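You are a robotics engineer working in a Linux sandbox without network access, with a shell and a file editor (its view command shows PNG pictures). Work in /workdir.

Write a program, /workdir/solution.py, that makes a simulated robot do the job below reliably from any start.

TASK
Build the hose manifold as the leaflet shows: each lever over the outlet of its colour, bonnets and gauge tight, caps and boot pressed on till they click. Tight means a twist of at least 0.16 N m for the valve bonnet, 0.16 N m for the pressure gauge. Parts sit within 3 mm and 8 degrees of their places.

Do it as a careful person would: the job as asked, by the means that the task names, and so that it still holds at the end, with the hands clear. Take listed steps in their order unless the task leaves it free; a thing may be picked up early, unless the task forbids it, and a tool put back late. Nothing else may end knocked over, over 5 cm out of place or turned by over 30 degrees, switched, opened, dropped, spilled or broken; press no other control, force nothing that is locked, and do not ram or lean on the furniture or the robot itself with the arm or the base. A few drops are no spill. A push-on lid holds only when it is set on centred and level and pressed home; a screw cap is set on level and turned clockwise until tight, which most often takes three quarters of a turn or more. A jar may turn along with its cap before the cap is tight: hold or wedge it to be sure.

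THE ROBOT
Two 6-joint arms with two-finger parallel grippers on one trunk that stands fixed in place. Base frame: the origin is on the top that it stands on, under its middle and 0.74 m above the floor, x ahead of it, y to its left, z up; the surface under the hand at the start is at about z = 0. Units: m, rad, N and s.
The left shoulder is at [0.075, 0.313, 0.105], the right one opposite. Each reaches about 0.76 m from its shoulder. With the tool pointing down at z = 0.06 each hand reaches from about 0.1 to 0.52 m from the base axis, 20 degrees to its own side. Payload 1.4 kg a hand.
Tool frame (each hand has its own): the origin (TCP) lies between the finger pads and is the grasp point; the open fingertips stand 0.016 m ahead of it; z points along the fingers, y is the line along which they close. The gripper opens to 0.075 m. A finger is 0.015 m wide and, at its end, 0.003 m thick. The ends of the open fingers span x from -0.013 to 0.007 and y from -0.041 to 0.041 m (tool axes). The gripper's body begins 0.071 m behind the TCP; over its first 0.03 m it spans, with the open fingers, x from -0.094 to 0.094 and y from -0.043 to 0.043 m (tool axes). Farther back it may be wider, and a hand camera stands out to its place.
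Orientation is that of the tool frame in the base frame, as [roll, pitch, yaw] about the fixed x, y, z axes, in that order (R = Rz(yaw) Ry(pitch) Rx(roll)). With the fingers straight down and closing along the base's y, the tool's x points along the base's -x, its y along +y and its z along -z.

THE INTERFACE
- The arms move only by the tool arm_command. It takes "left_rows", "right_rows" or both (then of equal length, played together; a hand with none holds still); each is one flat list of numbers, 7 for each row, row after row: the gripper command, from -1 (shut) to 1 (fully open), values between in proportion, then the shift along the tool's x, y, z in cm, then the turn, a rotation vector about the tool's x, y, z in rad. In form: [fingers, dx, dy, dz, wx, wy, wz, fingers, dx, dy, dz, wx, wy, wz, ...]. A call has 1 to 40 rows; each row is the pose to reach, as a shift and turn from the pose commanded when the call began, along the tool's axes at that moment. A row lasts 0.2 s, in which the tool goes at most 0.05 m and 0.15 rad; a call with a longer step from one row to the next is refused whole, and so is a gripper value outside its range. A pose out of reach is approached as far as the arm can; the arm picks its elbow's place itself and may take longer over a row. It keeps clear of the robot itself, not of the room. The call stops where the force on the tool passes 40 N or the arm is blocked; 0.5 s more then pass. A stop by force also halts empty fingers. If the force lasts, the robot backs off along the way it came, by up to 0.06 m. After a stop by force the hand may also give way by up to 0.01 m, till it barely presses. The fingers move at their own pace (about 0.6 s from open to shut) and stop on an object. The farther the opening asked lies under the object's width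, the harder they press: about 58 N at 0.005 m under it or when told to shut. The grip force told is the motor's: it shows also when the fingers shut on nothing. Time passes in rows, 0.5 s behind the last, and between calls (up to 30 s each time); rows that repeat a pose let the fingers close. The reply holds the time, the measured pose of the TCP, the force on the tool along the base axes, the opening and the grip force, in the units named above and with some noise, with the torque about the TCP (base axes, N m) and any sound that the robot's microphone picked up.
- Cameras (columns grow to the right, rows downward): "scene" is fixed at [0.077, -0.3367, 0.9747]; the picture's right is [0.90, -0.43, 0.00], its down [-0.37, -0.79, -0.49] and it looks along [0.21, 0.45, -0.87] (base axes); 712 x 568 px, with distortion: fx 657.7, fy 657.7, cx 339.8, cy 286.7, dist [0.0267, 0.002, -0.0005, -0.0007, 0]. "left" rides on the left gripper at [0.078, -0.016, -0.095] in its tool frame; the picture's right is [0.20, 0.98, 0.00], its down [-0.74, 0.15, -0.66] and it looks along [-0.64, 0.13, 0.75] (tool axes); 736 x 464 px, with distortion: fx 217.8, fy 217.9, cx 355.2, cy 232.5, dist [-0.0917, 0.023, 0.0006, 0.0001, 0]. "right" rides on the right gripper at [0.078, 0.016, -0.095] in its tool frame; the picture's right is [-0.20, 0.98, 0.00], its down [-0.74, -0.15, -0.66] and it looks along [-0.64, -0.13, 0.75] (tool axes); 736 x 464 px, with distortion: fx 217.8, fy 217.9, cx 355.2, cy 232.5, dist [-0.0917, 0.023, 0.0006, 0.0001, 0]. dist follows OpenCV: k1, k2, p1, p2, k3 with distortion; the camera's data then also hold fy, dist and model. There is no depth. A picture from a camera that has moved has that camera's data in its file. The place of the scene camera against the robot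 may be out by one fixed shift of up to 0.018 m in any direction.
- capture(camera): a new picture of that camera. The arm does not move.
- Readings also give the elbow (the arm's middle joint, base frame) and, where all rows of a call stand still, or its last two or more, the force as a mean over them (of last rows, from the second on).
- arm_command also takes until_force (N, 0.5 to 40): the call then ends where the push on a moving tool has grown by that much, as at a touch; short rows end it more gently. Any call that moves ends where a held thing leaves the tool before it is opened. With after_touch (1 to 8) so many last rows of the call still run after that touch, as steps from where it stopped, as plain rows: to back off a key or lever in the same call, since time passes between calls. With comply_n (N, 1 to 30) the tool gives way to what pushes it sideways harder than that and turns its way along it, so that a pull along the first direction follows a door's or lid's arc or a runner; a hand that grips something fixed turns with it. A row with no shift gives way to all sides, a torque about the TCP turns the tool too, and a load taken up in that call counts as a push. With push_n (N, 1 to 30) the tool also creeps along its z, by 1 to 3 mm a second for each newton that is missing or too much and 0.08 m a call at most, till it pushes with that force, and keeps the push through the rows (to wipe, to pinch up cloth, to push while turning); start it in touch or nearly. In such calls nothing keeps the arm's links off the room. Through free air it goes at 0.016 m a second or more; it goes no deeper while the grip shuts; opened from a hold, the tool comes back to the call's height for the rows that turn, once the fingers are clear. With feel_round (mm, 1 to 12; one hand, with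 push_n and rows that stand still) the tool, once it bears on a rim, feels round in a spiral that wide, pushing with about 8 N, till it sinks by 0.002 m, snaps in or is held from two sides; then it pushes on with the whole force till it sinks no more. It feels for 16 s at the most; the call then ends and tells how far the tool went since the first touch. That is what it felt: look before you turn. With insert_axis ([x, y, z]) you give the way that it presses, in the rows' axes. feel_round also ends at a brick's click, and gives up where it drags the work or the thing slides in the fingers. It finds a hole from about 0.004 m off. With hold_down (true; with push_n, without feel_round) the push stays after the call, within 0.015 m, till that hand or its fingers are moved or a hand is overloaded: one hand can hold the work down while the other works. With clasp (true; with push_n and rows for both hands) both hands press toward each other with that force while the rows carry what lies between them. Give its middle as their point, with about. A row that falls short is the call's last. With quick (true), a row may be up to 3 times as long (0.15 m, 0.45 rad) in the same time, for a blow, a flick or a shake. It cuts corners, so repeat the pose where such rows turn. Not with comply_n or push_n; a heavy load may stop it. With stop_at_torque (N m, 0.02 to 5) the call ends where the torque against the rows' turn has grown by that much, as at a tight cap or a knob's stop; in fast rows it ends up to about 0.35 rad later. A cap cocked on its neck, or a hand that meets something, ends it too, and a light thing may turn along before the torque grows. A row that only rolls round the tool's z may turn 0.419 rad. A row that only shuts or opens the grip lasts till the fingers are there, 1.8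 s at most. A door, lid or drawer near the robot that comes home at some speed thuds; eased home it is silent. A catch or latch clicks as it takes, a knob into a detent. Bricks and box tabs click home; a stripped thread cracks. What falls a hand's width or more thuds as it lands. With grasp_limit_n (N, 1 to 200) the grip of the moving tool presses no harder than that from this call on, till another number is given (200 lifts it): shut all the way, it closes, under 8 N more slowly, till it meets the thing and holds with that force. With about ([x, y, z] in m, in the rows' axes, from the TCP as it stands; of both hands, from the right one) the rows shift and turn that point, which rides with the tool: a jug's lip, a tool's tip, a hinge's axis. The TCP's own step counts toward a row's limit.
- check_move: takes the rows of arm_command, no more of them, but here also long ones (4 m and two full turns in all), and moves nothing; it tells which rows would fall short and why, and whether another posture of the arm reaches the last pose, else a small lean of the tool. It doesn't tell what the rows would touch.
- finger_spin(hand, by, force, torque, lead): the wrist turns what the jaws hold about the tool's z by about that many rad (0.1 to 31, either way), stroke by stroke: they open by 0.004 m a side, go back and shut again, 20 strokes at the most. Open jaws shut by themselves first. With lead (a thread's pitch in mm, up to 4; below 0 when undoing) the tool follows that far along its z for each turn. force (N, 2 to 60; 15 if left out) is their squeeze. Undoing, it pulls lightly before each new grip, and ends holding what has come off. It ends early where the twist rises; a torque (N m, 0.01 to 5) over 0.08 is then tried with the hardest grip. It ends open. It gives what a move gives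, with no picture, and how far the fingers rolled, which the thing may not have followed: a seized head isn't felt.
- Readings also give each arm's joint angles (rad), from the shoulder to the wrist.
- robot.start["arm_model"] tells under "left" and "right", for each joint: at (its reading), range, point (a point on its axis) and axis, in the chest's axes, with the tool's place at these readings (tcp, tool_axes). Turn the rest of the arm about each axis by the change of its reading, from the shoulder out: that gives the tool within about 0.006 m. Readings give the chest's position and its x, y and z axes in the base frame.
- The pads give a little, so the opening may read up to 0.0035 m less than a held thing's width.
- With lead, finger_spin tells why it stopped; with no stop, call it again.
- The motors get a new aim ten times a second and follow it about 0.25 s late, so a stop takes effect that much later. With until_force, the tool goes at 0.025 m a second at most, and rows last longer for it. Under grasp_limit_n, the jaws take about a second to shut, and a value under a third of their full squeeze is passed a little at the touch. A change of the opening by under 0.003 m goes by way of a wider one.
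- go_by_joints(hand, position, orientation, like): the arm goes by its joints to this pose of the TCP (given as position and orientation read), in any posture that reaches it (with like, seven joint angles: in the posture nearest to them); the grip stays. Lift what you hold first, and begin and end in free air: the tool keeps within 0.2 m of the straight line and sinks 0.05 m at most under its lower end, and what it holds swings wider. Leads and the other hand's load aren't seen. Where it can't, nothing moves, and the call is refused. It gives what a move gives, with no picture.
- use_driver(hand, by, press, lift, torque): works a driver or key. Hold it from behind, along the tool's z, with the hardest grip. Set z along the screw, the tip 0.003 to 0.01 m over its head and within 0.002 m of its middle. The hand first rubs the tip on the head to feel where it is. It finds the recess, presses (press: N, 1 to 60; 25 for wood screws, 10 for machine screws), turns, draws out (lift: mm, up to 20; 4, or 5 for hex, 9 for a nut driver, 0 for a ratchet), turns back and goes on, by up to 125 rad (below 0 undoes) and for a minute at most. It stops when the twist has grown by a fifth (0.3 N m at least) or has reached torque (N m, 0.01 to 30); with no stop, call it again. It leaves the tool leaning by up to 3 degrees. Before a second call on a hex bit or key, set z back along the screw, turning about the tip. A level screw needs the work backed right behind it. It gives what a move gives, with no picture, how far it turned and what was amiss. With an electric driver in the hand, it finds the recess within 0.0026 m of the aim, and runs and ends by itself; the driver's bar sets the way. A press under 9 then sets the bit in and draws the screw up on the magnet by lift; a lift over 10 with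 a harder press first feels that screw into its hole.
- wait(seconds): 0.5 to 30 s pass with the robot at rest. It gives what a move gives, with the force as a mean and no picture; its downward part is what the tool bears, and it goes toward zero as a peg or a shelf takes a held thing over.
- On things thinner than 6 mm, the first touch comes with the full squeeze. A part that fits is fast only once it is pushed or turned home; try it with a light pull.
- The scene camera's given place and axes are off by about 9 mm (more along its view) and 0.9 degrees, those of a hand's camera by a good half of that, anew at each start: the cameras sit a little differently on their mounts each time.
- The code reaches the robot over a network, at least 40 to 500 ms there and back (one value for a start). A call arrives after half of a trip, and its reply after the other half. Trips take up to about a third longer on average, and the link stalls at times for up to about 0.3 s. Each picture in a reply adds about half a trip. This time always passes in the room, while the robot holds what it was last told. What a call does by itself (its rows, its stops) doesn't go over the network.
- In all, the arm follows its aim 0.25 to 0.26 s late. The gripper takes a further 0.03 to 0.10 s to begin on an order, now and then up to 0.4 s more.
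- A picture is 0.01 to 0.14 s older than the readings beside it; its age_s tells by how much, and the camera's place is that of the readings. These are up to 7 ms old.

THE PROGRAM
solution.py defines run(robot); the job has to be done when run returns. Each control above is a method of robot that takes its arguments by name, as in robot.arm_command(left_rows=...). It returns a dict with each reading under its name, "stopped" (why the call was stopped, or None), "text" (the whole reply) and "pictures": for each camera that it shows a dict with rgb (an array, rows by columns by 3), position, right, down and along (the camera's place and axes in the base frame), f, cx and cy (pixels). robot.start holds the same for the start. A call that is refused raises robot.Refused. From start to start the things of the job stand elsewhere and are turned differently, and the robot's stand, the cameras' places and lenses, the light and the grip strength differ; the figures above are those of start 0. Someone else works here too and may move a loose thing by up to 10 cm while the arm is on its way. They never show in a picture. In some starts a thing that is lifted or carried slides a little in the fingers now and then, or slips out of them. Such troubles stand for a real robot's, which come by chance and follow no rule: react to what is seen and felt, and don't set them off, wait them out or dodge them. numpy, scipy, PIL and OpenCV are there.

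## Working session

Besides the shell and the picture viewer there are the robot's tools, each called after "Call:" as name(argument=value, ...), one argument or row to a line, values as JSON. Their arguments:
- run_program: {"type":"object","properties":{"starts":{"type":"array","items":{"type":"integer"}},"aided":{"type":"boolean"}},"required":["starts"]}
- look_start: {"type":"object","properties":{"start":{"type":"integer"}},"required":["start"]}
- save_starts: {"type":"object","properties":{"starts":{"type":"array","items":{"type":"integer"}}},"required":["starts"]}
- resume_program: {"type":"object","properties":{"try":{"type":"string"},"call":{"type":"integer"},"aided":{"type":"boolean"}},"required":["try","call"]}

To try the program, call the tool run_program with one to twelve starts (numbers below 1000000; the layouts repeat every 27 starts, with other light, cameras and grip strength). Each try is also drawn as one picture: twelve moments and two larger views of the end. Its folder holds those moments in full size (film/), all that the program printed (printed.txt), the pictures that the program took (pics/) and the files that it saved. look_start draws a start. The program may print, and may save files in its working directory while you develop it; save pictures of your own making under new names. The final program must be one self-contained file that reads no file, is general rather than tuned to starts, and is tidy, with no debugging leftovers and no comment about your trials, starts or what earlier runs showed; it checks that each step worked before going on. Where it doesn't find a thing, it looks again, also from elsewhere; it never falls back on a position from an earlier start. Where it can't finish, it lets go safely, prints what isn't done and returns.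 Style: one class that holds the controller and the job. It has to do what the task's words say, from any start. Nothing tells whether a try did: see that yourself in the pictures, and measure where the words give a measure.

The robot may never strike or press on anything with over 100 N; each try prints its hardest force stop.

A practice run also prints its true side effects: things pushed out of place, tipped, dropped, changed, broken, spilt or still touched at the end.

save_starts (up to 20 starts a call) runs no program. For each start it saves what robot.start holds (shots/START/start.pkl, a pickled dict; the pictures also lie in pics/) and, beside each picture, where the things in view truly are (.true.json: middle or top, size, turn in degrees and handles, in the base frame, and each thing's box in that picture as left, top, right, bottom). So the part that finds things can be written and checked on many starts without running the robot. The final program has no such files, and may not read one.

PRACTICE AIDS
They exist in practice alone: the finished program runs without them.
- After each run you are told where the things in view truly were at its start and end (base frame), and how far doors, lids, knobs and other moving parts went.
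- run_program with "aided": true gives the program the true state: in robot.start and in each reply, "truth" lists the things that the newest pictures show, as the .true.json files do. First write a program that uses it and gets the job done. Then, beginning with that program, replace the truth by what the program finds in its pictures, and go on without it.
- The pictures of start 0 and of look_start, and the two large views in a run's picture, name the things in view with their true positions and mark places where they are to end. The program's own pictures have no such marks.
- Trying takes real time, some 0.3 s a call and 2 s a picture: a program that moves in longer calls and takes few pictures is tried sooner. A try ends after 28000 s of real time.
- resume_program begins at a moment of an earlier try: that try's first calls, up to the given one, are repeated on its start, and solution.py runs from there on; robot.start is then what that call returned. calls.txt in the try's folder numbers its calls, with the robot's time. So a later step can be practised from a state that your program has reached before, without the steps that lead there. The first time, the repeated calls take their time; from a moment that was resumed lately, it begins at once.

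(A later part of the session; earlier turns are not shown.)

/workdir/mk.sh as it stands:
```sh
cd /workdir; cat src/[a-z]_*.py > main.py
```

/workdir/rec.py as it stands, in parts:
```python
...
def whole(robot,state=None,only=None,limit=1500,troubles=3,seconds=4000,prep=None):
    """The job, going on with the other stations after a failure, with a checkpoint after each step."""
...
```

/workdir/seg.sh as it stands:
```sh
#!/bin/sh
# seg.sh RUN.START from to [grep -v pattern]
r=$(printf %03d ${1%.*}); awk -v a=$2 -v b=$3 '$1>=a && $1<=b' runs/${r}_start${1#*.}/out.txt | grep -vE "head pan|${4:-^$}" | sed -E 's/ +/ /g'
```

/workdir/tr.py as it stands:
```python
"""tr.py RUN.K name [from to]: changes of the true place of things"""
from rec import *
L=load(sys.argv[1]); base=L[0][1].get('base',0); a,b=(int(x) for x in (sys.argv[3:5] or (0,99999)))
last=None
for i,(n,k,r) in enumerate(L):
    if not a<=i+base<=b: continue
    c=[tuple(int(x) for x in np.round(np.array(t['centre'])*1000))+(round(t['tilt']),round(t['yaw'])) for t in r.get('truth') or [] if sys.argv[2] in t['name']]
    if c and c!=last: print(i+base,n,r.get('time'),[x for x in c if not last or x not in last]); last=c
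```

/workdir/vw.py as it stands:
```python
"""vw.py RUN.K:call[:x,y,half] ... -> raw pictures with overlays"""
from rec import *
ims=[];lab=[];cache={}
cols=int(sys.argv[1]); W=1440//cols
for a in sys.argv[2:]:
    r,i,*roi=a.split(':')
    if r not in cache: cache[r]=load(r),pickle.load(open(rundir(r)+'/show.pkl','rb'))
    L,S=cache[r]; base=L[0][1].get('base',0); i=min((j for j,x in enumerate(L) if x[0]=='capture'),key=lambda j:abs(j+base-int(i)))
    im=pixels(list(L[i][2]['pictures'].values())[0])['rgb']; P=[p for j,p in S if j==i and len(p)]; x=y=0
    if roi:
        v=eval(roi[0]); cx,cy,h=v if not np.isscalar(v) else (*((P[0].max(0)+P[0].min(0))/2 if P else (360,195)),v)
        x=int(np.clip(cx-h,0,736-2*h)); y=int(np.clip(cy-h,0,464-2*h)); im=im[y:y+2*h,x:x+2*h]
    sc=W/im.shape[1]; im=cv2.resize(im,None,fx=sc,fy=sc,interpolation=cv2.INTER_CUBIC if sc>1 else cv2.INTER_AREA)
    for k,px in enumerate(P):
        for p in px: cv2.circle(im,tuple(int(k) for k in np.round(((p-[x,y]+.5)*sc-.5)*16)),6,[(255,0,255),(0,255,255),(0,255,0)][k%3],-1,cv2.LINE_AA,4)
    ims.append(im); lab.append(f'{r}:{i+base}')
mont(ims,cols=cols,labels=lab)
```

Call:
run_program(
  starts=[168,156,169,166],
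  aided=true,
)

```text
start 168: the program ran to its end; ended at 730 s after 356 calls; force stops 0; side effects: none; picture: runs/048_start168/film.png
truly, at the start (base frame, m): manifold body middle [0.454, 0.225, 0.04], turned 177.0 degrees; valve plug middle [0.171, 0.214, 0.052], turned -111.0 degrees; gland ring middle [0.53, 0.494, 0.007], turned 19.0 degrees; spacer collar middle [0.23, -0.12, 0.005], turned 72.0 degrees; valve lever middle [0.144, -0.003, 0.008], turned 161.0 degrees; valve plug middle [0.341, 0.538, 0.052], turned -95.0 degrees; gland ring middle [0.452, 0.375, 0.007], turned -88.0 degrees; spacer collar middle [0.323, 0.028, 0.005], turned 78.0 degrees; valve lever middle [0.276, 0.083, 0.008], turned 90.0 degrees; valve plug middle [0.677, 0.577, 0.052], turned 128.0 degrees; gland ring middle [0.63, 0.642, 0.007], turned 21.0 degrees; spacer collar middle [0.411, -0.096, 0.005], turned 108.0 degrees; valve lever middle [0.449, 0.011, 0.008], turned -49.0 degrees; valve bonnet middle [0.311, 0.629, 0.011], turned -118.0 degrees; stem cap middle [0.291, -0.069, 0.007], turned -67.0 degrees; valve bonnet middle [0.443, 0.598, 0.011], turned -88.0 degrees
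truly, at the end (base frame, m): manifold body middle [0.454, 0.225, 0.04], turned 177.0 degrees; valve plug middle [0.361, 0.26, 0.068], turned -157.0 degrees; gland ring middle [0.53, 0.494, 0.007], turned 19.0 degrees; spacer collar middle [0.23, -0.12, 0.005], turned 72.0 degrees; valve lever middle [0.144, -0.003, 0.008], turned 161.0 degrees; valve plug middle [0.455, 0.255, 0.068], turned 95.0 degrees; gland ring middle [0.452, 0.375, 0.007], turned -88.0 degrees; spacer collar middle [0.323, 0.028, 0.005], turned 78.0 degrees; valve lever middle [0.276, 0.083, 0.008], turned 90.0 degrees; valve plug middle [0.677, 0.577, 0.052], turned 128.0 degrees; gland ring middle [0.63, 0.642, 0.007], turned 21.0 degrees; spacer collar middle [0.411, -0.096, 0.005], turned 108.0 degrees; valve lever middle [0.449, 0.011, 0.008], turned -49.0 degrees; valve bonnet middle [0.311, 0.629, 0.011], turned -118.0 degrees; stem cap middle [0.291, -0.069, 0.007], turned -67.0 degrees; valve bonnet middle [0.443, 0.598, 0.011], turned -88.0 degrees

start 156: the program ran to its end; ended at 701 s after 349 calls; force stops 0; side effects: none; picture: runs/048_start156/film.png
truly, at the start (base frame, m): manifold body middle [0.409, 0.08, 0.04], turned -90.0 degrees; valve plug middle [0.443, 0.383, 0.052], turned -131.0 degrees; valve lever middle [0.457, -0.315, 0.008], turned 167.0 degrees; valve plug middle [0.228, 0.001, 0.052], turned 118.0 degrees; gland ring middle [0.48, 0.318, 0.007], turned -171.0 degrees; spacer collar middle [0.388, -0.255, 0.005], turned -36.0 degrees; valve lever middle [0.231, -0.46, 0.008], turned -55.0 degrees; valve plug middle [0.258, 0.19, 0.052], turned 57.0 degrees; gland ring middle [0.544, 0.401, 0.007], turned 20.0 degrees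; spacer collar middle [0.225, -0.325, 0.005], turned 82.0 degrees; valve lever middle [0.027, -0.133, 0.008], turned -51.0 degrees; valve bonnet middle [0.244, 0.37, 0.011], turned -116.0 degrees; stem cap middle [0.461, -0.43, 0.007], turned -56.0 degrees; valve bonnet middle [0.358, 0.369, 0.011], turned 52.0 degrees; stem cap middle [0.152, -0.019, 0.007], turned 4.0 degrees; valve bonnet middle [0.39, 0.274, 0.011], turned -17.0 degrees
truly, at the end (base frame, m): manifold body middle [0.41, 0.08, 0.04], turned -90.0 degrees; valve plug middle [0.38, 0.08, 0.068], turned -93.0 degrees; spacer collar middle [0.228, -0.196, 0.005], turned -151.0 degrees; valve lever middle [0.457, -0.315, 0.008], turned 167.0 degrees; valve plug middle [0.38, -0.015, 0.068], turned 164.0 degrees; gland ring middle [0.48, 0.318, 0.007], turned -171.0 degrees; spacer collar middle [0.388, -0.255, 0.005], turned -36.0 degrees; valve lever middle [0.231, -0.46, 0.008], turned -55.0 degrees; valve plug middle [0.258, 0.19, 0.052], turned 57.0 degrees; gland ring middle [0.544, 0.401, 0.007], turned 20.0 degrees; spacer collar middle [0.225, -0.325, 0.005], turned 82.0 degrees; valve lever middle [0.027, -0.133, 0.008], turned -51.0 degrees; valve bonnet middle [0.244, 0.37, 0.011], turned -116.0 degrees; stem cap middle [0.461, -0.43, 0.007], turned -56.0 degrees; valve bonnet middle [0.358, 0.369, 0.011], turned 52.0 degrees; stem cap middle [0.152, -0.019, 0.007], turned 4.0 degrees

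start 169: the program ran to its end; ended at 824 s after 383 calls; force stops 0; side effects: none; picture: runs/048_start169/film.png
truly, at the start (base frame, m): manifold body middle [0.462, 0.313, 0.04], turned -87.0 degrees; valve plug middle [0.152, 0.332, 0.052], turned 139.0 degrees; gland ring middle [0.259, 0.173, 0.007], turned -87.0 degrees; spacer collar middle [0.32, 0.001, 0.005], turned 59.0 degrees; valve lever middle [0.375, 0.114, 0.008], turned 131.0 degrees; valve plug middle [0.359, 0.55, 0.052], turned 94.0 degrees; gland ring middle [0.534, 0.495, 0.007], turned -47.0 degrees; spacer collar middle [0.642, -0.021, 0.005], turned -151.0 degrees; valve lever middle [0.467, -0.093, 0.008], turned -94.0 degrees; valve plug middle [0.379, 0.485, 0.052], turned 140.0 degrees; gland ring middle [0.557, 0.752, 0.007], turned 110.0 degrees; spacer collar middle [0.626, -0.096, 0.005], turned -46.0 degrees; valve lever middle [0.483, 0.013, 0.008], turned 167.0 degrees; valve bonnet middle [0.338, 0.653, 0.011], turned -2.0 degrees; stem cap middle [0.373, -0.135, 0.007], turned 35.0 degrees; valve bonnet middle [0.702, 0.659, 0.011], turned 159.0 degrees
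truly, at the end (base frame, m): manifold body middle [0.462, 0.313, 0.04], turned -87.0 degrees; valve plug middle [0.152, 0.332, 0.052], turned 139.0 degrees; gland ring middle [0.259, 0.173, 0.007], turned -87.0 degrees; spacer collar middle [0.32, 0.001, 0.005], turned 59.0 degrees; valve lever middle [0.375, 0.114, 0.008], turned 131.0 degrees; valve plug middle [0.069, 0.615, 0.016], turned -74.0 degrees; gland ring middle [0.534, 0.495, 0.007], turned -47.0 degrees; spacer collar middle [0.642, -0.021, 0.005], turned -151.0 degrees; valve lever middle [0.467, -0.093, 0.008], turned -94.0 degrees; valve plug middle [0.436, 0.217, 0.068], turned 155.0 degrees; gland ring middle [0.557, 0.752, 0.007], turned 110.0 degrees; spacer collar middle [0.626, -0.096, 0.005], turned -46.0 degrees; valve lever middle [0.483, 0.013, 0.008], turned 167.0 degrees; valve bonnet middle [0.338, 0.654, 0.011], turned -2.0 degrees; stem cap middle [0.373, -0.135, 0.007], turned 35.0 degrees; valve bonnet middle [0.702, 0.659, 0.011], turned 159.0 degrees
plug: the plug slipped out of the fingers
gauge: the fingers did not get hold of the gauge
gauge: the fingers did not get hold of the gauge
gauge: the fingers did not get hold of the gauge

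start 166: the program ran to its end; ended at 974 s after 562 calls; force stops 0; side effects: none; picture: runs/048_start166/film.png
truly, at the start (base frame, m): manifold body middle [0.44, 0.3, 0.04], turned -90.0 degrees; valve plug middle [0.463, 0.798, 0.052], turned -173.0 degrees; gland ring middle [0.444, 0.5, 0.007], turned -138.0 degrees; spacer collar middle [0.203, 0.316, 0.005], turned 74.0 degrees; valve lever middle [0.18, -0.148, 0.008], turned 12.0 degrees; valve plug middle [0.204, 0.438, 0.052], turned 48.0 degrees; gland ring middle [0.309, 0.582, 0.007], turned -152.0 degrees; spacer collar middle [0.242, 0.187, 0.005], turned 130.0 degrees; valve lever middle [0.349, -0.067, 0.008], turned 138.0 degrees; valve plug middle [0.583, 0.545, 0.052], turned 94.0 degrees; gland ring middle [0.361, 0.51, 0.007], turned 149.0 degrees; spacer collar middle [0.457, 0.128, 0.005], turned 13.0 degrees; valve lever middle [0.533, -0.184, 0.008], turned 87.0 degrees; valve bonnet middle [0.367, 0.782, 0.011], turned -83.0 degrees; stem cap middle [0.3, 0.123, 0.007], turned 140.0 degrees; valve bonnet middle [0.39, 0.601, 0.011], turned 142.0 degrees
truly, at the end (base frame, m): manifold body middle [0.44, 0.3, 0.04], turned -90.0 degrees; valve plug middle [0.411, 0.3, 0.068], turned 143.0 degrees; gland ring middle [0.444, 0.5, 0.007], turned -138.0 degrees; spacer collar middle [0.203, 0.316, 0.005], turned 74.0 degrees; valve lever middle [0.18, -0.148, 0.008], turned 12.0 degrees; valve plug middle [0.41, 0.205, 0.068], turned -95.0 degrees; gland ring middle [0.309, 0.582, 0.007], turned -152.0 degrees; spacer collar middle [0.242, 0.187, 0.005], turned 130.0 degrees; valve lever middle [0.349, -0.067, 0.008], turned 138.0 degrees; valve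 plug middle [0.078, 0.683, 0.016], turned -146.0 degrees; gland ring middle [0.361, 0.51, 0.007], turned 149.0 degrees; spacer collar middle [0.457, 0.128, 0.005], turned 13.0 degrees; valve lever middle [0.533, -0.184, 0.008], turned 87.0 degrees; valve bonnet middle [0.367, 0.782, 0.011], turned -83.0 degrees; stem cap middle [0.3, 0.123, 0.007], turned 140.0 degrees; valve bonnet middle [0.39, 0.601, 0.011], turned 142.0 degrees
plug: the plug slipped out of the fingers
```

```bash
cd /workdir; for k in 168 156; do echo "#### $k"; ./seg.sh 48.$k 66 999 "check |steer|touch |station|held |look2|checkpoint|lowered|stroke|more |width|peck|twisted|pull" | cut -c1-130; done
```

```text
#### 168
67 look1 [-0.1 -0.8 0.0] 0.86
73 -- topple plug [100.0 620.0 0.0] toward 39
73 put down plug [100.0 620.0 0.0] 97 [0.0 0.0 1000.0]
80 TRUTH plug [0.128, 0.588, 0.05] -8 37 [-0.005, 0.105]
82 pick plug left [99.3 617.8 23.8] yaw 0 tilt 10 skew 0 room 54 direct
84 not seen
86 gone
86 pick plug left [124.3 599.1 15.8] yaw 47 tilt 43 skew 0 room 14 relay
88 look1 [-1.9 0.5 -0.0] 0.89
96 put down plug [140.0 620.0 0.0] -90 [0.0 0.0 1000.0]
103 TRUTH plug [0.147, 0.616, 0.052] 179 1 [0.0, 0.105]
105 pick plug left [133.2 620.5 23.8] yaw 0 tilt 10 skew 0 room 53 direct
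107 look1 [2.6 -0.1 0.0] 0.82
127 CHECK plug 0.96 [0.1 0.1 -1.5] heading 0.0 0.96 0.62 0.57 0.51 0.38 0.30 0.30
127 TRUTH plug [0.455, 0.255, 0.068] 95 0 [0.016, 0.12]
127 ===== plug blue t=300 real=314
152 pick plug left [159.6 214.7 23.8] yaw 15 tilt 7 skew 0 room 9 direct
154 look1 [0.3 0.5 -0.0] 0.81
161 -- topple plug [100.0 620.0 0.0] toward 16
161 put down plug [100.0 620.0 0.0] 97 [0.0 0.0 1000.0]
169 TRUTH plug [0.116, 0.583, 0.05] 12 36 [-0.001, 0.102]
171 pick plug left [99.4 617.6 23.8] yaw 0 tilt 10 skew 0 room 54 direct
173 gone
173 pick plug left [96.1 586.4 15.7] yaw 17 tilt 43 skew 0 room 14 relay
175 look1 [0.8 -0.5 0.0] 0.86
185 put down plug [140.0 620.0 0.0] -90 [0.0 0.0 1000.0]
192 TRUTH plug [0.148, 0.616, 0.053] -72 2 [0.0, 0.105]
194 pick plug left [133.4 620.0 23.8] yaw 0 tilt 10 skew 0 room 53 direct
196 look1 [3.4 -1.4 0.0] 0.81
217 CHECK plug 0.98 [0.2 0.1 -0.8] heading 0.0 0.98 0.83 0.60 0.56 0.38 0.25 0.23
217 TRUTH plug [0.361, 0.26, 0.068] -157 0 [0.016, 0.12]
217 ===== gauge port t=441 real=414
247 pick gauge left [122.4 123.4 37.3] yaw 30 tilt 28 skew 0 room 9 direct
249 look1 [1.1 -0.8 -0.0] 0.73
257 -- topple gauge [100.0 620.0 0.0] away 67
257 put down gauge [100.0 620.0 0.0] 97 [0.0 0.0 1000.0]
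266 pick gauge left [99.1 616.3 37.3] yaw 0 tilt 25 skew 0 room 66 direct
268 gone
268 pick gauge left [73.1 619.2 29.8] yaw 83 tilt -23 skew 0 room 44 direct
270 look1 [2.5 0.1 -0.0] 0.73
297 screw gauge 12 60 -60
345 >> stopped in row 25 (left hand): the torque grew by the amount asked; the commanded pose is now the measured one
347 tight after 3.87 turns
351 CHECK gauge 1.18 [-0.2 -0.2 1.5] heading 0.0 fast 1.18 1.17
355 FINAL plug(-30,-95,68) plug(-30,-1,68)
356 END [] t=730 real=622
#### 156
68 look1 [-0.2 -1.9 0.0] 0.71
78 -- topple plug [100.0 600.0 0.0] away -19
78 put down plug [100.0 600.0 0.0] 98 [0.0 0.0 1000.0]
85 TRUTH plug [0.113, 0.629, 0.05] -117 38 [-0.001, 0.101]
87 pick plug left [100.1 599.2 23.8] yaw 0 tilt 19 skew 0 room 72 direct
89 not seen
91 gone
91 pick plug left [110.2 629.6 15.7] yaw -18 tilt 10 skew 0 room 65 relay
93 look1 [1.3 -0.5 0.0] 0.68
101 put down plug [140.0 620.0 18.4] -175 [-961.4 -275.2 0.9]
107 TRUTH plug [0.088, 0.603, 0.018] -73 88 [-0.006, 0.042]
109 pick plug left [116.3 609.9 18.4] yaw -64 tilt 43 skew 0 room 16 relay
111 look1 [2.1 0.7 -2.7] 0.87
120 put down plug [140.0 620.0 0.0] -90 [0.0 0.0 1000.0]
127 TRUTH plug [0.135, 0.616, 0.053] -74 3 [0.0, 0.106]
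129 pick plug left [132.7 614.9 23.8] yaw 0 tilt 19 skew 0 room 72 direct
131 look1 [1.0 0.9 0.0] 0.83
150 CHECK plug 0.88 [0.1 0.1 1.1] heading 0.0 0.88 0.62 0.60 0.43 0.26 0.11 0.09
150 TRUTH plug [0.38, -0.015, 0.068] 164 0 [0.016, 0.12]
150 ===== plug yellow t=309 real=344
150 pick plug left [446.0 379.2 23.8] yaw 0 tilt 28 skew 0 room 46 direct
152 look1 [1.4 0.3 0.0] 0.72
160 -- topple plug [100.0 600.0 0.0] away -15
160 put down plug [100.0 600.0 0.0] 98 [0.0 0.0 1000.0]
167 TRUTH plug [0.111, 0.627, 0.05] -68 39 [-0.005, 0.104]
169 pick plug left [98.9 596.0 23.8] yaw 0 tilt 10 skew 0 room 54 direct
171 gone
171 pick plug left [108.8 627.1 15.7] yaw -9 tilt 10 skew 0 room 65 relay
173 look1 [-0.2 -0.6 0.0] 0.63
180 put down plug [140.0 620.0 17.3] 142 [-961.4 -275.2 0.5]
186 TRUTH plug [0.088, 0.603, 0.018] 104 88 [-0.007, 0.042]
188 pick plug left [116.0 611.3 17.3] yaw -64 tilt 43 skew 0 room 15 relay
190 look1 [1.2 -0.7 -1.5] 0.86
198 put down plug [140.0 620.0 0.0] -90 [0.0 0.0 1000.0]
204 TRUTH plug [0.136, 0.62, 0.053] 19 3 [0.0, 0.106]
206 pick plug left [133.4 619.4 23.8] yaw 0 tilt 10 skew 0 room 53 direct
208 look1 [1.3 -1.0 -0.0] 0.81
242 CHECK plug 0.75 [0.0 -0.1 0.2] heading 0.0 0.75 0.65 0.52 0.45 0.34 0.22 0.18
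242 TRUTH plug [0.38, 0.08, 0.068] -93 0 [0.016, 0.12]
242 ===== gauge port t=468 real=473
242 pick gauge left [90.9 29.2 37.3] yaw -75 tilt 25 skew 0 room 15 direct
244 look1 [-2.2 -2.9 0.0] 0.73
253 TROUBLE tipping StopIteration()
254 put down gauge [140.0 620.0 0.0] 0 [0.0 0.0 1000.0]
264 pick gauge left [137.6 621.3 37.3] yaw 0 tilt 25 skew 0 room 48 direct
266 look1 [-1.4 1.6 0.0] 0.56
288 screw gauge 17 60 -60
336 >> stopped in row 22 (left hand): the torque grew by the amount asked; the commanded pose is now the measured one
340 tight after 3.87 turns
344 CHECK gauge 0.97 [0.3 0.4 0.6] heading 0.0 fast 0.97 0.96
348 FINAL plug(-30,0,68) plug(-30,-95,68)
349 END [] t=701 real=641
```

```bash
cd /workdir; for k in 169 166; do echo "#### $k"; ./seg.sh 48.$k 66 999 "check |steer|touch |station|held |look2|checkpoint|lowered|stroke|more |peck|twisted|pull" | cut -c1-130; done
```

```text
#### 169
67 look1 [0.4 -0.8 0.0] 0.73
73 width 0.0133 [28.5 0.6 54.7]
75 -- topple plug [100.0 560.0 0.0] away -9
75 put down plug [100.0 560.0 0.0] 99 [0.0 0.0 1000.0]
82 TRUTH plug [0.1, 0.585, 0.048] 178 42 [-0.004, 0.101]
84 pick plug left [98.3 554.1 23.8] yaw 0 tilt 10 skew 0 room 50 direct
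86 gone
86 pick plug left [90.5 590.6 15.8] yaw -12 tilt 10 skew 0 room 65 relay
88 not seen
90 look1 [1.2 -0.0 -0.0] 0.76
95 look1 [0.4 -0.1 0.0] 0.63
101 width 0.0133 [60.5 -1.6 -13.2]
103 put down plug [140.0 620.0 16.0] 55 [-961.4 -275.0 0.6]
110 TRUTH plug [0.08, 0.6, 0.018] -77 88 [-0.007, 0.042]
112 pick plug left [115.5 608.9 16.0] yaw -64 tilt 43 skew 0 room 14 relay
114 look1 [2.7 8.7 -0.2] 0.78
122 width 0.0133 [-47.3 0.9 40.0]
124 put down plug [140.0 620.0 0.0] -90 [0.0 0.0 1000.0]
132 TRUTH plug [0.127, 0.616, 0.053] -116 6 [-0.001, 0.107]
134 pick plug left [128.4 615.5 23.8] yaw 0 tilt 10 skew 0 room 49 direct
136 look1 [3.3 -0.1 0.0] 0.86
142 width 0.0133 [8.4 0.8 62.0]
161 CHECK plug 0.93 [0.0 -0.0 -0.3] heading 0.0 0.93 0.55 0.64 0.57 0.43 0.28 0.17
161 TRUTH plug [0.436, 0.217, 0.068] 155 0 [0.016, 0.12]
161 ===== plug yellow t=318 real=345
161 pick plug left [371.3 551.9 23.8] yaw 0 tilt 28 skew 0 room 36 direct
163 look1 [0.2 0.3 0.0] 0.80
169 width 0.0133 [29.4 0.5 55.4]
171 -- topple plug [100.0 580.0 0.0] away -5
171 put down plug [100.0 580.0 0.0] 98 [0.0 0.0 1000.0]
178 TRUTH plug [0.097, 0.605, 0.049] 139 39 [-0.005, 0.104]
180 pick plug left [97.8 574.9 23.8] yaw 0 tilt 10 skew 0 room 50 direct
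182 gone
182 pick plug left [107.5 604.6 15.8] yaw -7 tilt 10 skew 0 room 65 relay
184 look1 [0.4 -0.3 0.0] 0.66
188 look1 [0.4 -0.4 -0.0] 0.60
193 width 0.0133 [61.1 -2.1 -14.0]
195 put down plug [140.0 620.0 15.6] 82 [-961.4 -275.0 0.8]
196 >> heard: thud
196 TROUBLE the plug slipped out of the fingers
203 CHECK plug 0.23 [-0.1 -0.2 6.2] heading 0.0 0.19 0.23 0.15 0.16 0.12 0.10 0.06
203 TRUTH plug [0.436, 0.217, 0.068] 155 0 [0.016, 0.12]
205 CHECK plug 0.25 [-0.1 -0.0 6.6] heading 0.0 0.25 0.24 0.20 0.23 0.15 0.14 0.16
205 TRUTH plug [0.436, 0.217, 0.068] 155 0 [0.016, 0.12]
207 CHECK plug 0.18 [-0.2 0.1 7.3] heading 0.0 0.17 0.18 0.13 0.18 0.12 0.08 0.09
207 TRUTH plug [0.436, 0.217, 0.068] 155 0 [0.016, 0.12]
207 search plug
221 search plug
225 FAILED plug yellow no plug is within reach
225 ===== gauge port t=455 real=449
228 pick gauge left [199.8 422.6 29.8] yaw 90 tilt -20 skew 0 room 9 direct
230 look1 [-0.8 -1.8 -0.0] 0.72
236 width 0.0425 [11.3 -0.4 17.4]
238 -- topple gauge [100.0 640.0 0.0] away 53
238 put down gauge [100.0 640.0 0.0] 97 [0.0 0.0 1000.0]
245 pick gauge left [101.3 634.3 37.3] yaw 0 tilt 25 skew 0 room 66 direct
247 not seen
249 not seen
251 not seen
251 gone
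251 search gauge
310 pick gauge left [359.4 652.5 29.8] yaw 115 tilt 13 skew 0 room 7 relay
313 not seen
315 look1 [1.6 0.7 -0.0] 0.55
320 not seen
322 look1 [0.0 -3.2 0.0] 0.57
328 width 0.0507 [-14.1 -0.9 14.8]
329 TROUBLE the fingers did not get hold of the gauge
333 CHECK gauge 0.17 [-0.1 0.2 9.8] heading 0.0 0.15 0.17
335 CHECK gauge 0.11 [0.2 -0.0 11.2] heading 0.0 0.09 0.11
337 CHECK gauge 0.34 [-0.2 -0.3 6.7] heading 0.0 0.26 0.34
337 pick gauge left [359.7 650.2 29.8] yaw -66 tilt 1 skew 0 room 6 relay
339 not seen
341 look1 [-0.2 2.6 0.0] 0.50
346 not seen
348 look1 [0.1 1.4 0.0] 0.52
355 width 0.0507 [16.6 3.6 11.7]
356 TROUBLE the fingers did not get hold of the gauge
360 CHECK gauge 0.23 [0.1 -0.3 8.4] heading 0.0 0.11 0.23
362 CHECK gauge 0.11 [-0.1 0.2 3.3] heading 0.0 0.11 0.11
364 CHECK gauge 0.25 [-0.2 -0.5 8.8] heading 0.0 0.24 0.25
364 pick gauge left [358.9 650.1 29.8] yaw 102 tilt 22 skew 0 room 6 relay
366 not seen
368 look1 [-1.9 -2.6 0.0] 0.50
373 not seen
375 look1 [0.2 -0.1 0.0] 0.53
382 width 0.051 [-9.8 1.7 18.0]
383 TROUBLE the fingers did not get hold of the gauge
383 ABORT t=824
#### 166
71 pick plug left [195.4 440.3 23.8] yaw 30 tilt 28 skew 0 room 44 direct
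73 look1 [0.2 0.5 0.0] 0.79
79 width 0.0134 [26.7 -2.7 55.3]
81 -- topple plug [100.0 580.0 0.0] away 4
81 put down plug [100.0 580.0 0.0] 98 [0.0 0.0 1000.0]
89 TRUTH plug [0.111, 0.609, 0.049] 51 39 [-0.005, 0.103]
91 pick plug left [99.2 577.5 23.8] yaw 0 tilt 10 skew 0 room 58 direct
93 gone
93 pick plug left [58.6 611.4 15.8] yaw -4 tilt 10 skew 0 room 65 relay
95 look1 [-1.5 -1.1 -0.0] 0.55
99 width 0.0132 [60.3 -0.2 -13.5]
101 put down plug [140.0 620.0 16.2] 128 [-961.4 -275.0 1.4]
107 TRUTH plug [0.095, 0.601, 0.018] 49 88 [0.0, 0.037]
109 pick plug left [114.9 612.3 16.2] yaw -64 tilt 43 skew 0 room 14 relay
111 look1 [-3.0 3.4 -0.5] 0.89
118 width 0.0134 [-49.1 -0.5 38.0]
119 TROUBLE the plug slipped out of the fingers
124 CHECK plug 0.20 [-0.2 0.1 18.9] heading 0.0 0.17 0.18 0.18 0.20 0.12 0.14 0.09
124 TRUTH plug [0.583, 0.545, 0.052] 94 0 [0.0, 0.104]
126 CHECK plug 0.22 [-0.3 -0.3 9.3] heading 0.0 0.14 0.16 0.22 0.18 0.13 0.12 0.05
126 TRUTH plug [0.583, 0.545, 0.052] 94 0 [0.0, 0.104]
128 CHECK plug 0.30 [-0.2 0.1 7.1] heading 0.0 0.25 0.30 0.19 0.22 0.21 0.17 0.16
128 TRUTH plug [0.583, 0.545, 0.052] 94 0 [0.0, 0.104]
128 search plug
144 pick plug left [590.0 562.9 23.8] yaw 0 tilt 37 skew 0 room 15 relay
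146 gone
146 search plug
160 pick plug left [593.3 563.7 23.8] yaw 0 tilt 46 skew 0 room 35 relay
162 not seen
164 not seen
166 gone
166 pick plug left [107.9 621.6 15.7] yaw -68 tilt 43 skew 0 room 14 relay
168 look1 [-0.3 0.2 0.0] 0.90
175 width 0.0134 [-47.8 -2.5 38.8]
177 put down plug [140.0 620.0 0.0] -90 [0.0 0.0 1000.0]
184 TRUTH plug [0.146, 0.616, 0.053] -3 2 [0.0, 0.105]
186 pick plug left [133.6 618.0 23.8] yaw 0 tilt 10 skew 0 room 56 direct
188 look1 [0.4 3.0 -0.0] 0.85
193 width 0.0134 [8.9 0.4 61.3]
207 CHECK plug 0.86 [0.1 0.2 0.0] heading 0.0 0.86 0.55 0.50 0.44 0.31 0.27 0.23
207 TRUTH plug [0.41, 0.205, 0.068] -95 0 [0.016, 0.12]
207 ===== plug yellow t=471 real=454
207 pick plug left [578.0 547.2 23.8] yaw 0 tilt 31 skew 0 room 9 direct
209 look1 [1.8 0.7 0.0] 0.65
214 width 0.0134 [32.1 -0.1 52.4]
216 -- topple plug [100.0 640.0 0.0] away 44
216 put down plug [100.0 640.0 0.0] 97 [0.0 0.0 1000.0]
223 TRUTH plug [0.089, 0.661, 0.05] -160 38 [-0.004, 0.103]
225 pick plug left [100.3 636.6 23.8] yaw 0 tilt 10 skew 0 room 55 direct
227 gone
227 pick plug left [453.2 801.5 23.8] yaw 0 tilt 46 skew 0 room 12 relay
229 look1 [-0.2 -0.8 0.0] 0.70
235 width 0.0134 [46.4 -0.6 42.0]
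237 put down plug [140.0 -20.0 0.0] 0 [0.0 0.0 1000.0]
245 TRUTH plug [0.148, -0.023, 0.052] 65 1 [0.0, 0.104]
247 pick plug left [140.8 -23.5 23.8] yaw 0 tilt 10 skew 0 room 49 direct
249 look1 [-1.5 -2.6 -0.0] 0.56
255 width 0.0132 [9.3 -0.2 60.2]
272 CHECK plug 0.92 [0.2 -0.2 -0.0] heading 0.0 0.92 0.66 0.48 0.45 0.35 0.26 0.18
272 TRUTH plug [0.411, 0.3, 0.068] 143 0 [0.016, 0.12]
272 ===== gauge port t=590 real=537
423 pick gauge right [158.3 251.3 37.3] yaw 45 tilt 37 skew 0 room 9 relay
427 look1 [-0.5 1.1 0.0] 0.74
437 width 0.0434 [13.9 -0.5 16.5]
439 put down gauge [140.0 -20.0 0.0] 150 [0.0 0.0 1000.0]
448 pick gauge left [139.0 -22.9 37.3] yaw 0 tilt 28 skew 0 room 21 direct
451 look1 [-3.0 -5.2 0.0] 0.56
456 width 0.0426 [10.8 -0.0 19.7]
458 -- topple gauge [180.0 40.0 0.0] away 53
458 put down gauge [180.0 40.0 0.0] -115 [0.0 0.0 1000.0]
467 pick gauge left [175.5 43.7 37.3] yaw 0 tilt 25 skew 0 room 57 direct
469 not seen
471 not seen
473 gone
473 pick gauge left [205.4 36.1 29.8] yaw 50 tilt -23 skew 0 room 28 direct
475 look1 [-3.5 1.5 0.0] 0.63
480 width 0.0426 [10.7 -0.0 18.7]
503 screw gauge 12 60 -60
551 >> stopped in row 26 (left hand): the torque grew by the amount asked; the commanded pose is now the measured one
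553 tight after 3.87 turns
557 CHECK gauge 0.98 [0.9 0.5 2.4] heading 0.0 fast 0.98 0.94
561 FINAL plug(-29,0,68) plug(-30,-95,68)
562 END [] t=974 real=933
```

```bash
cd /workdir; python3 tr.py 48.169 gauge 225 383 | cut -c1-200 | head -20; python3 vw.py 2 48.169:240 48.169:247 48.169:249 48.169:251
```

```text
(no output)
```

View /workdir/v/a.png

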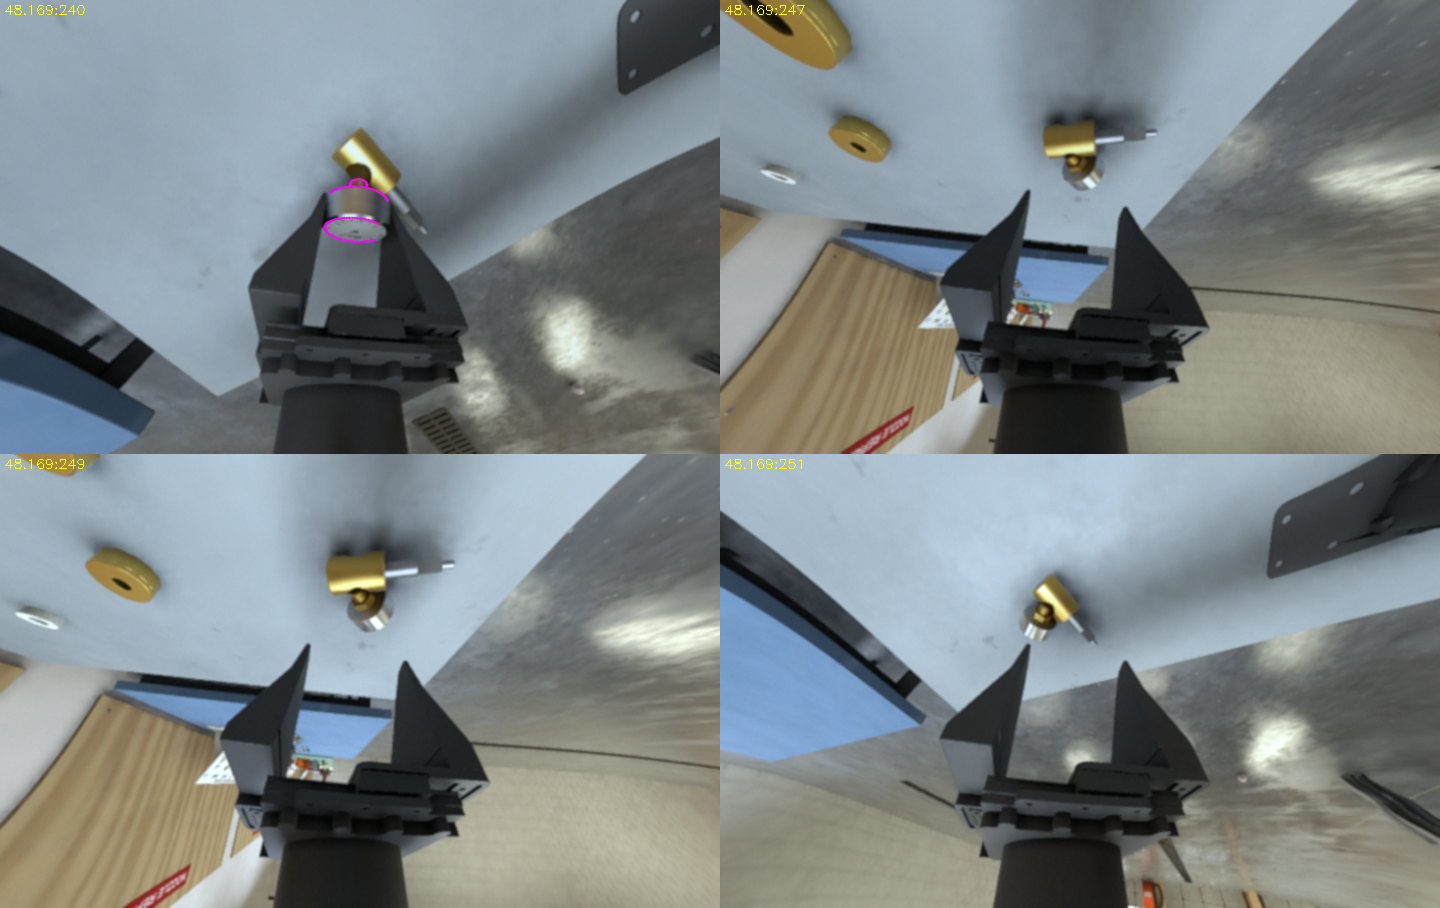

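```bash
cd /workdir; head -5 runs/045_start169/calls.txt | cut -c1-200; for k in 169 166 156 152; do echo $k; grep -n -i -E "stop|force|block" runs/045_start$k/calls.txt | cut -c1-160 | head; cat runs/045_start$k/printed.txt; done
```

```text
1 1.8 s arm_command
2 2.6 s go_by_joints
3 6.3 s arm_command
4 7.9 s arm_command
5 8.8 s go_by_joints
169
yellow lever: the yellow lever slipped out of the fingers
cap: the arm was stopped on its way
The manifold is built.
166
bonnet: the arm was stopped on its way
The manifold is built.
156
gauge: the fingers did not get hold of the gauge
gauge: the fingers did not get hold of the gauge
The manifold is built.
152
plug: the plug slipped out of the fingers
The manifold is built.
```

```bash
cd /workdir; cat > solution.py <<'E'
import sys; sys.path.insert(0,'/workdir')
from main import *
import rec
def run(robot): rec.whole(robot, troubles=7, seconds=3600, limit=2500)
E
sh mk.sh
```

```text
(no output)
```

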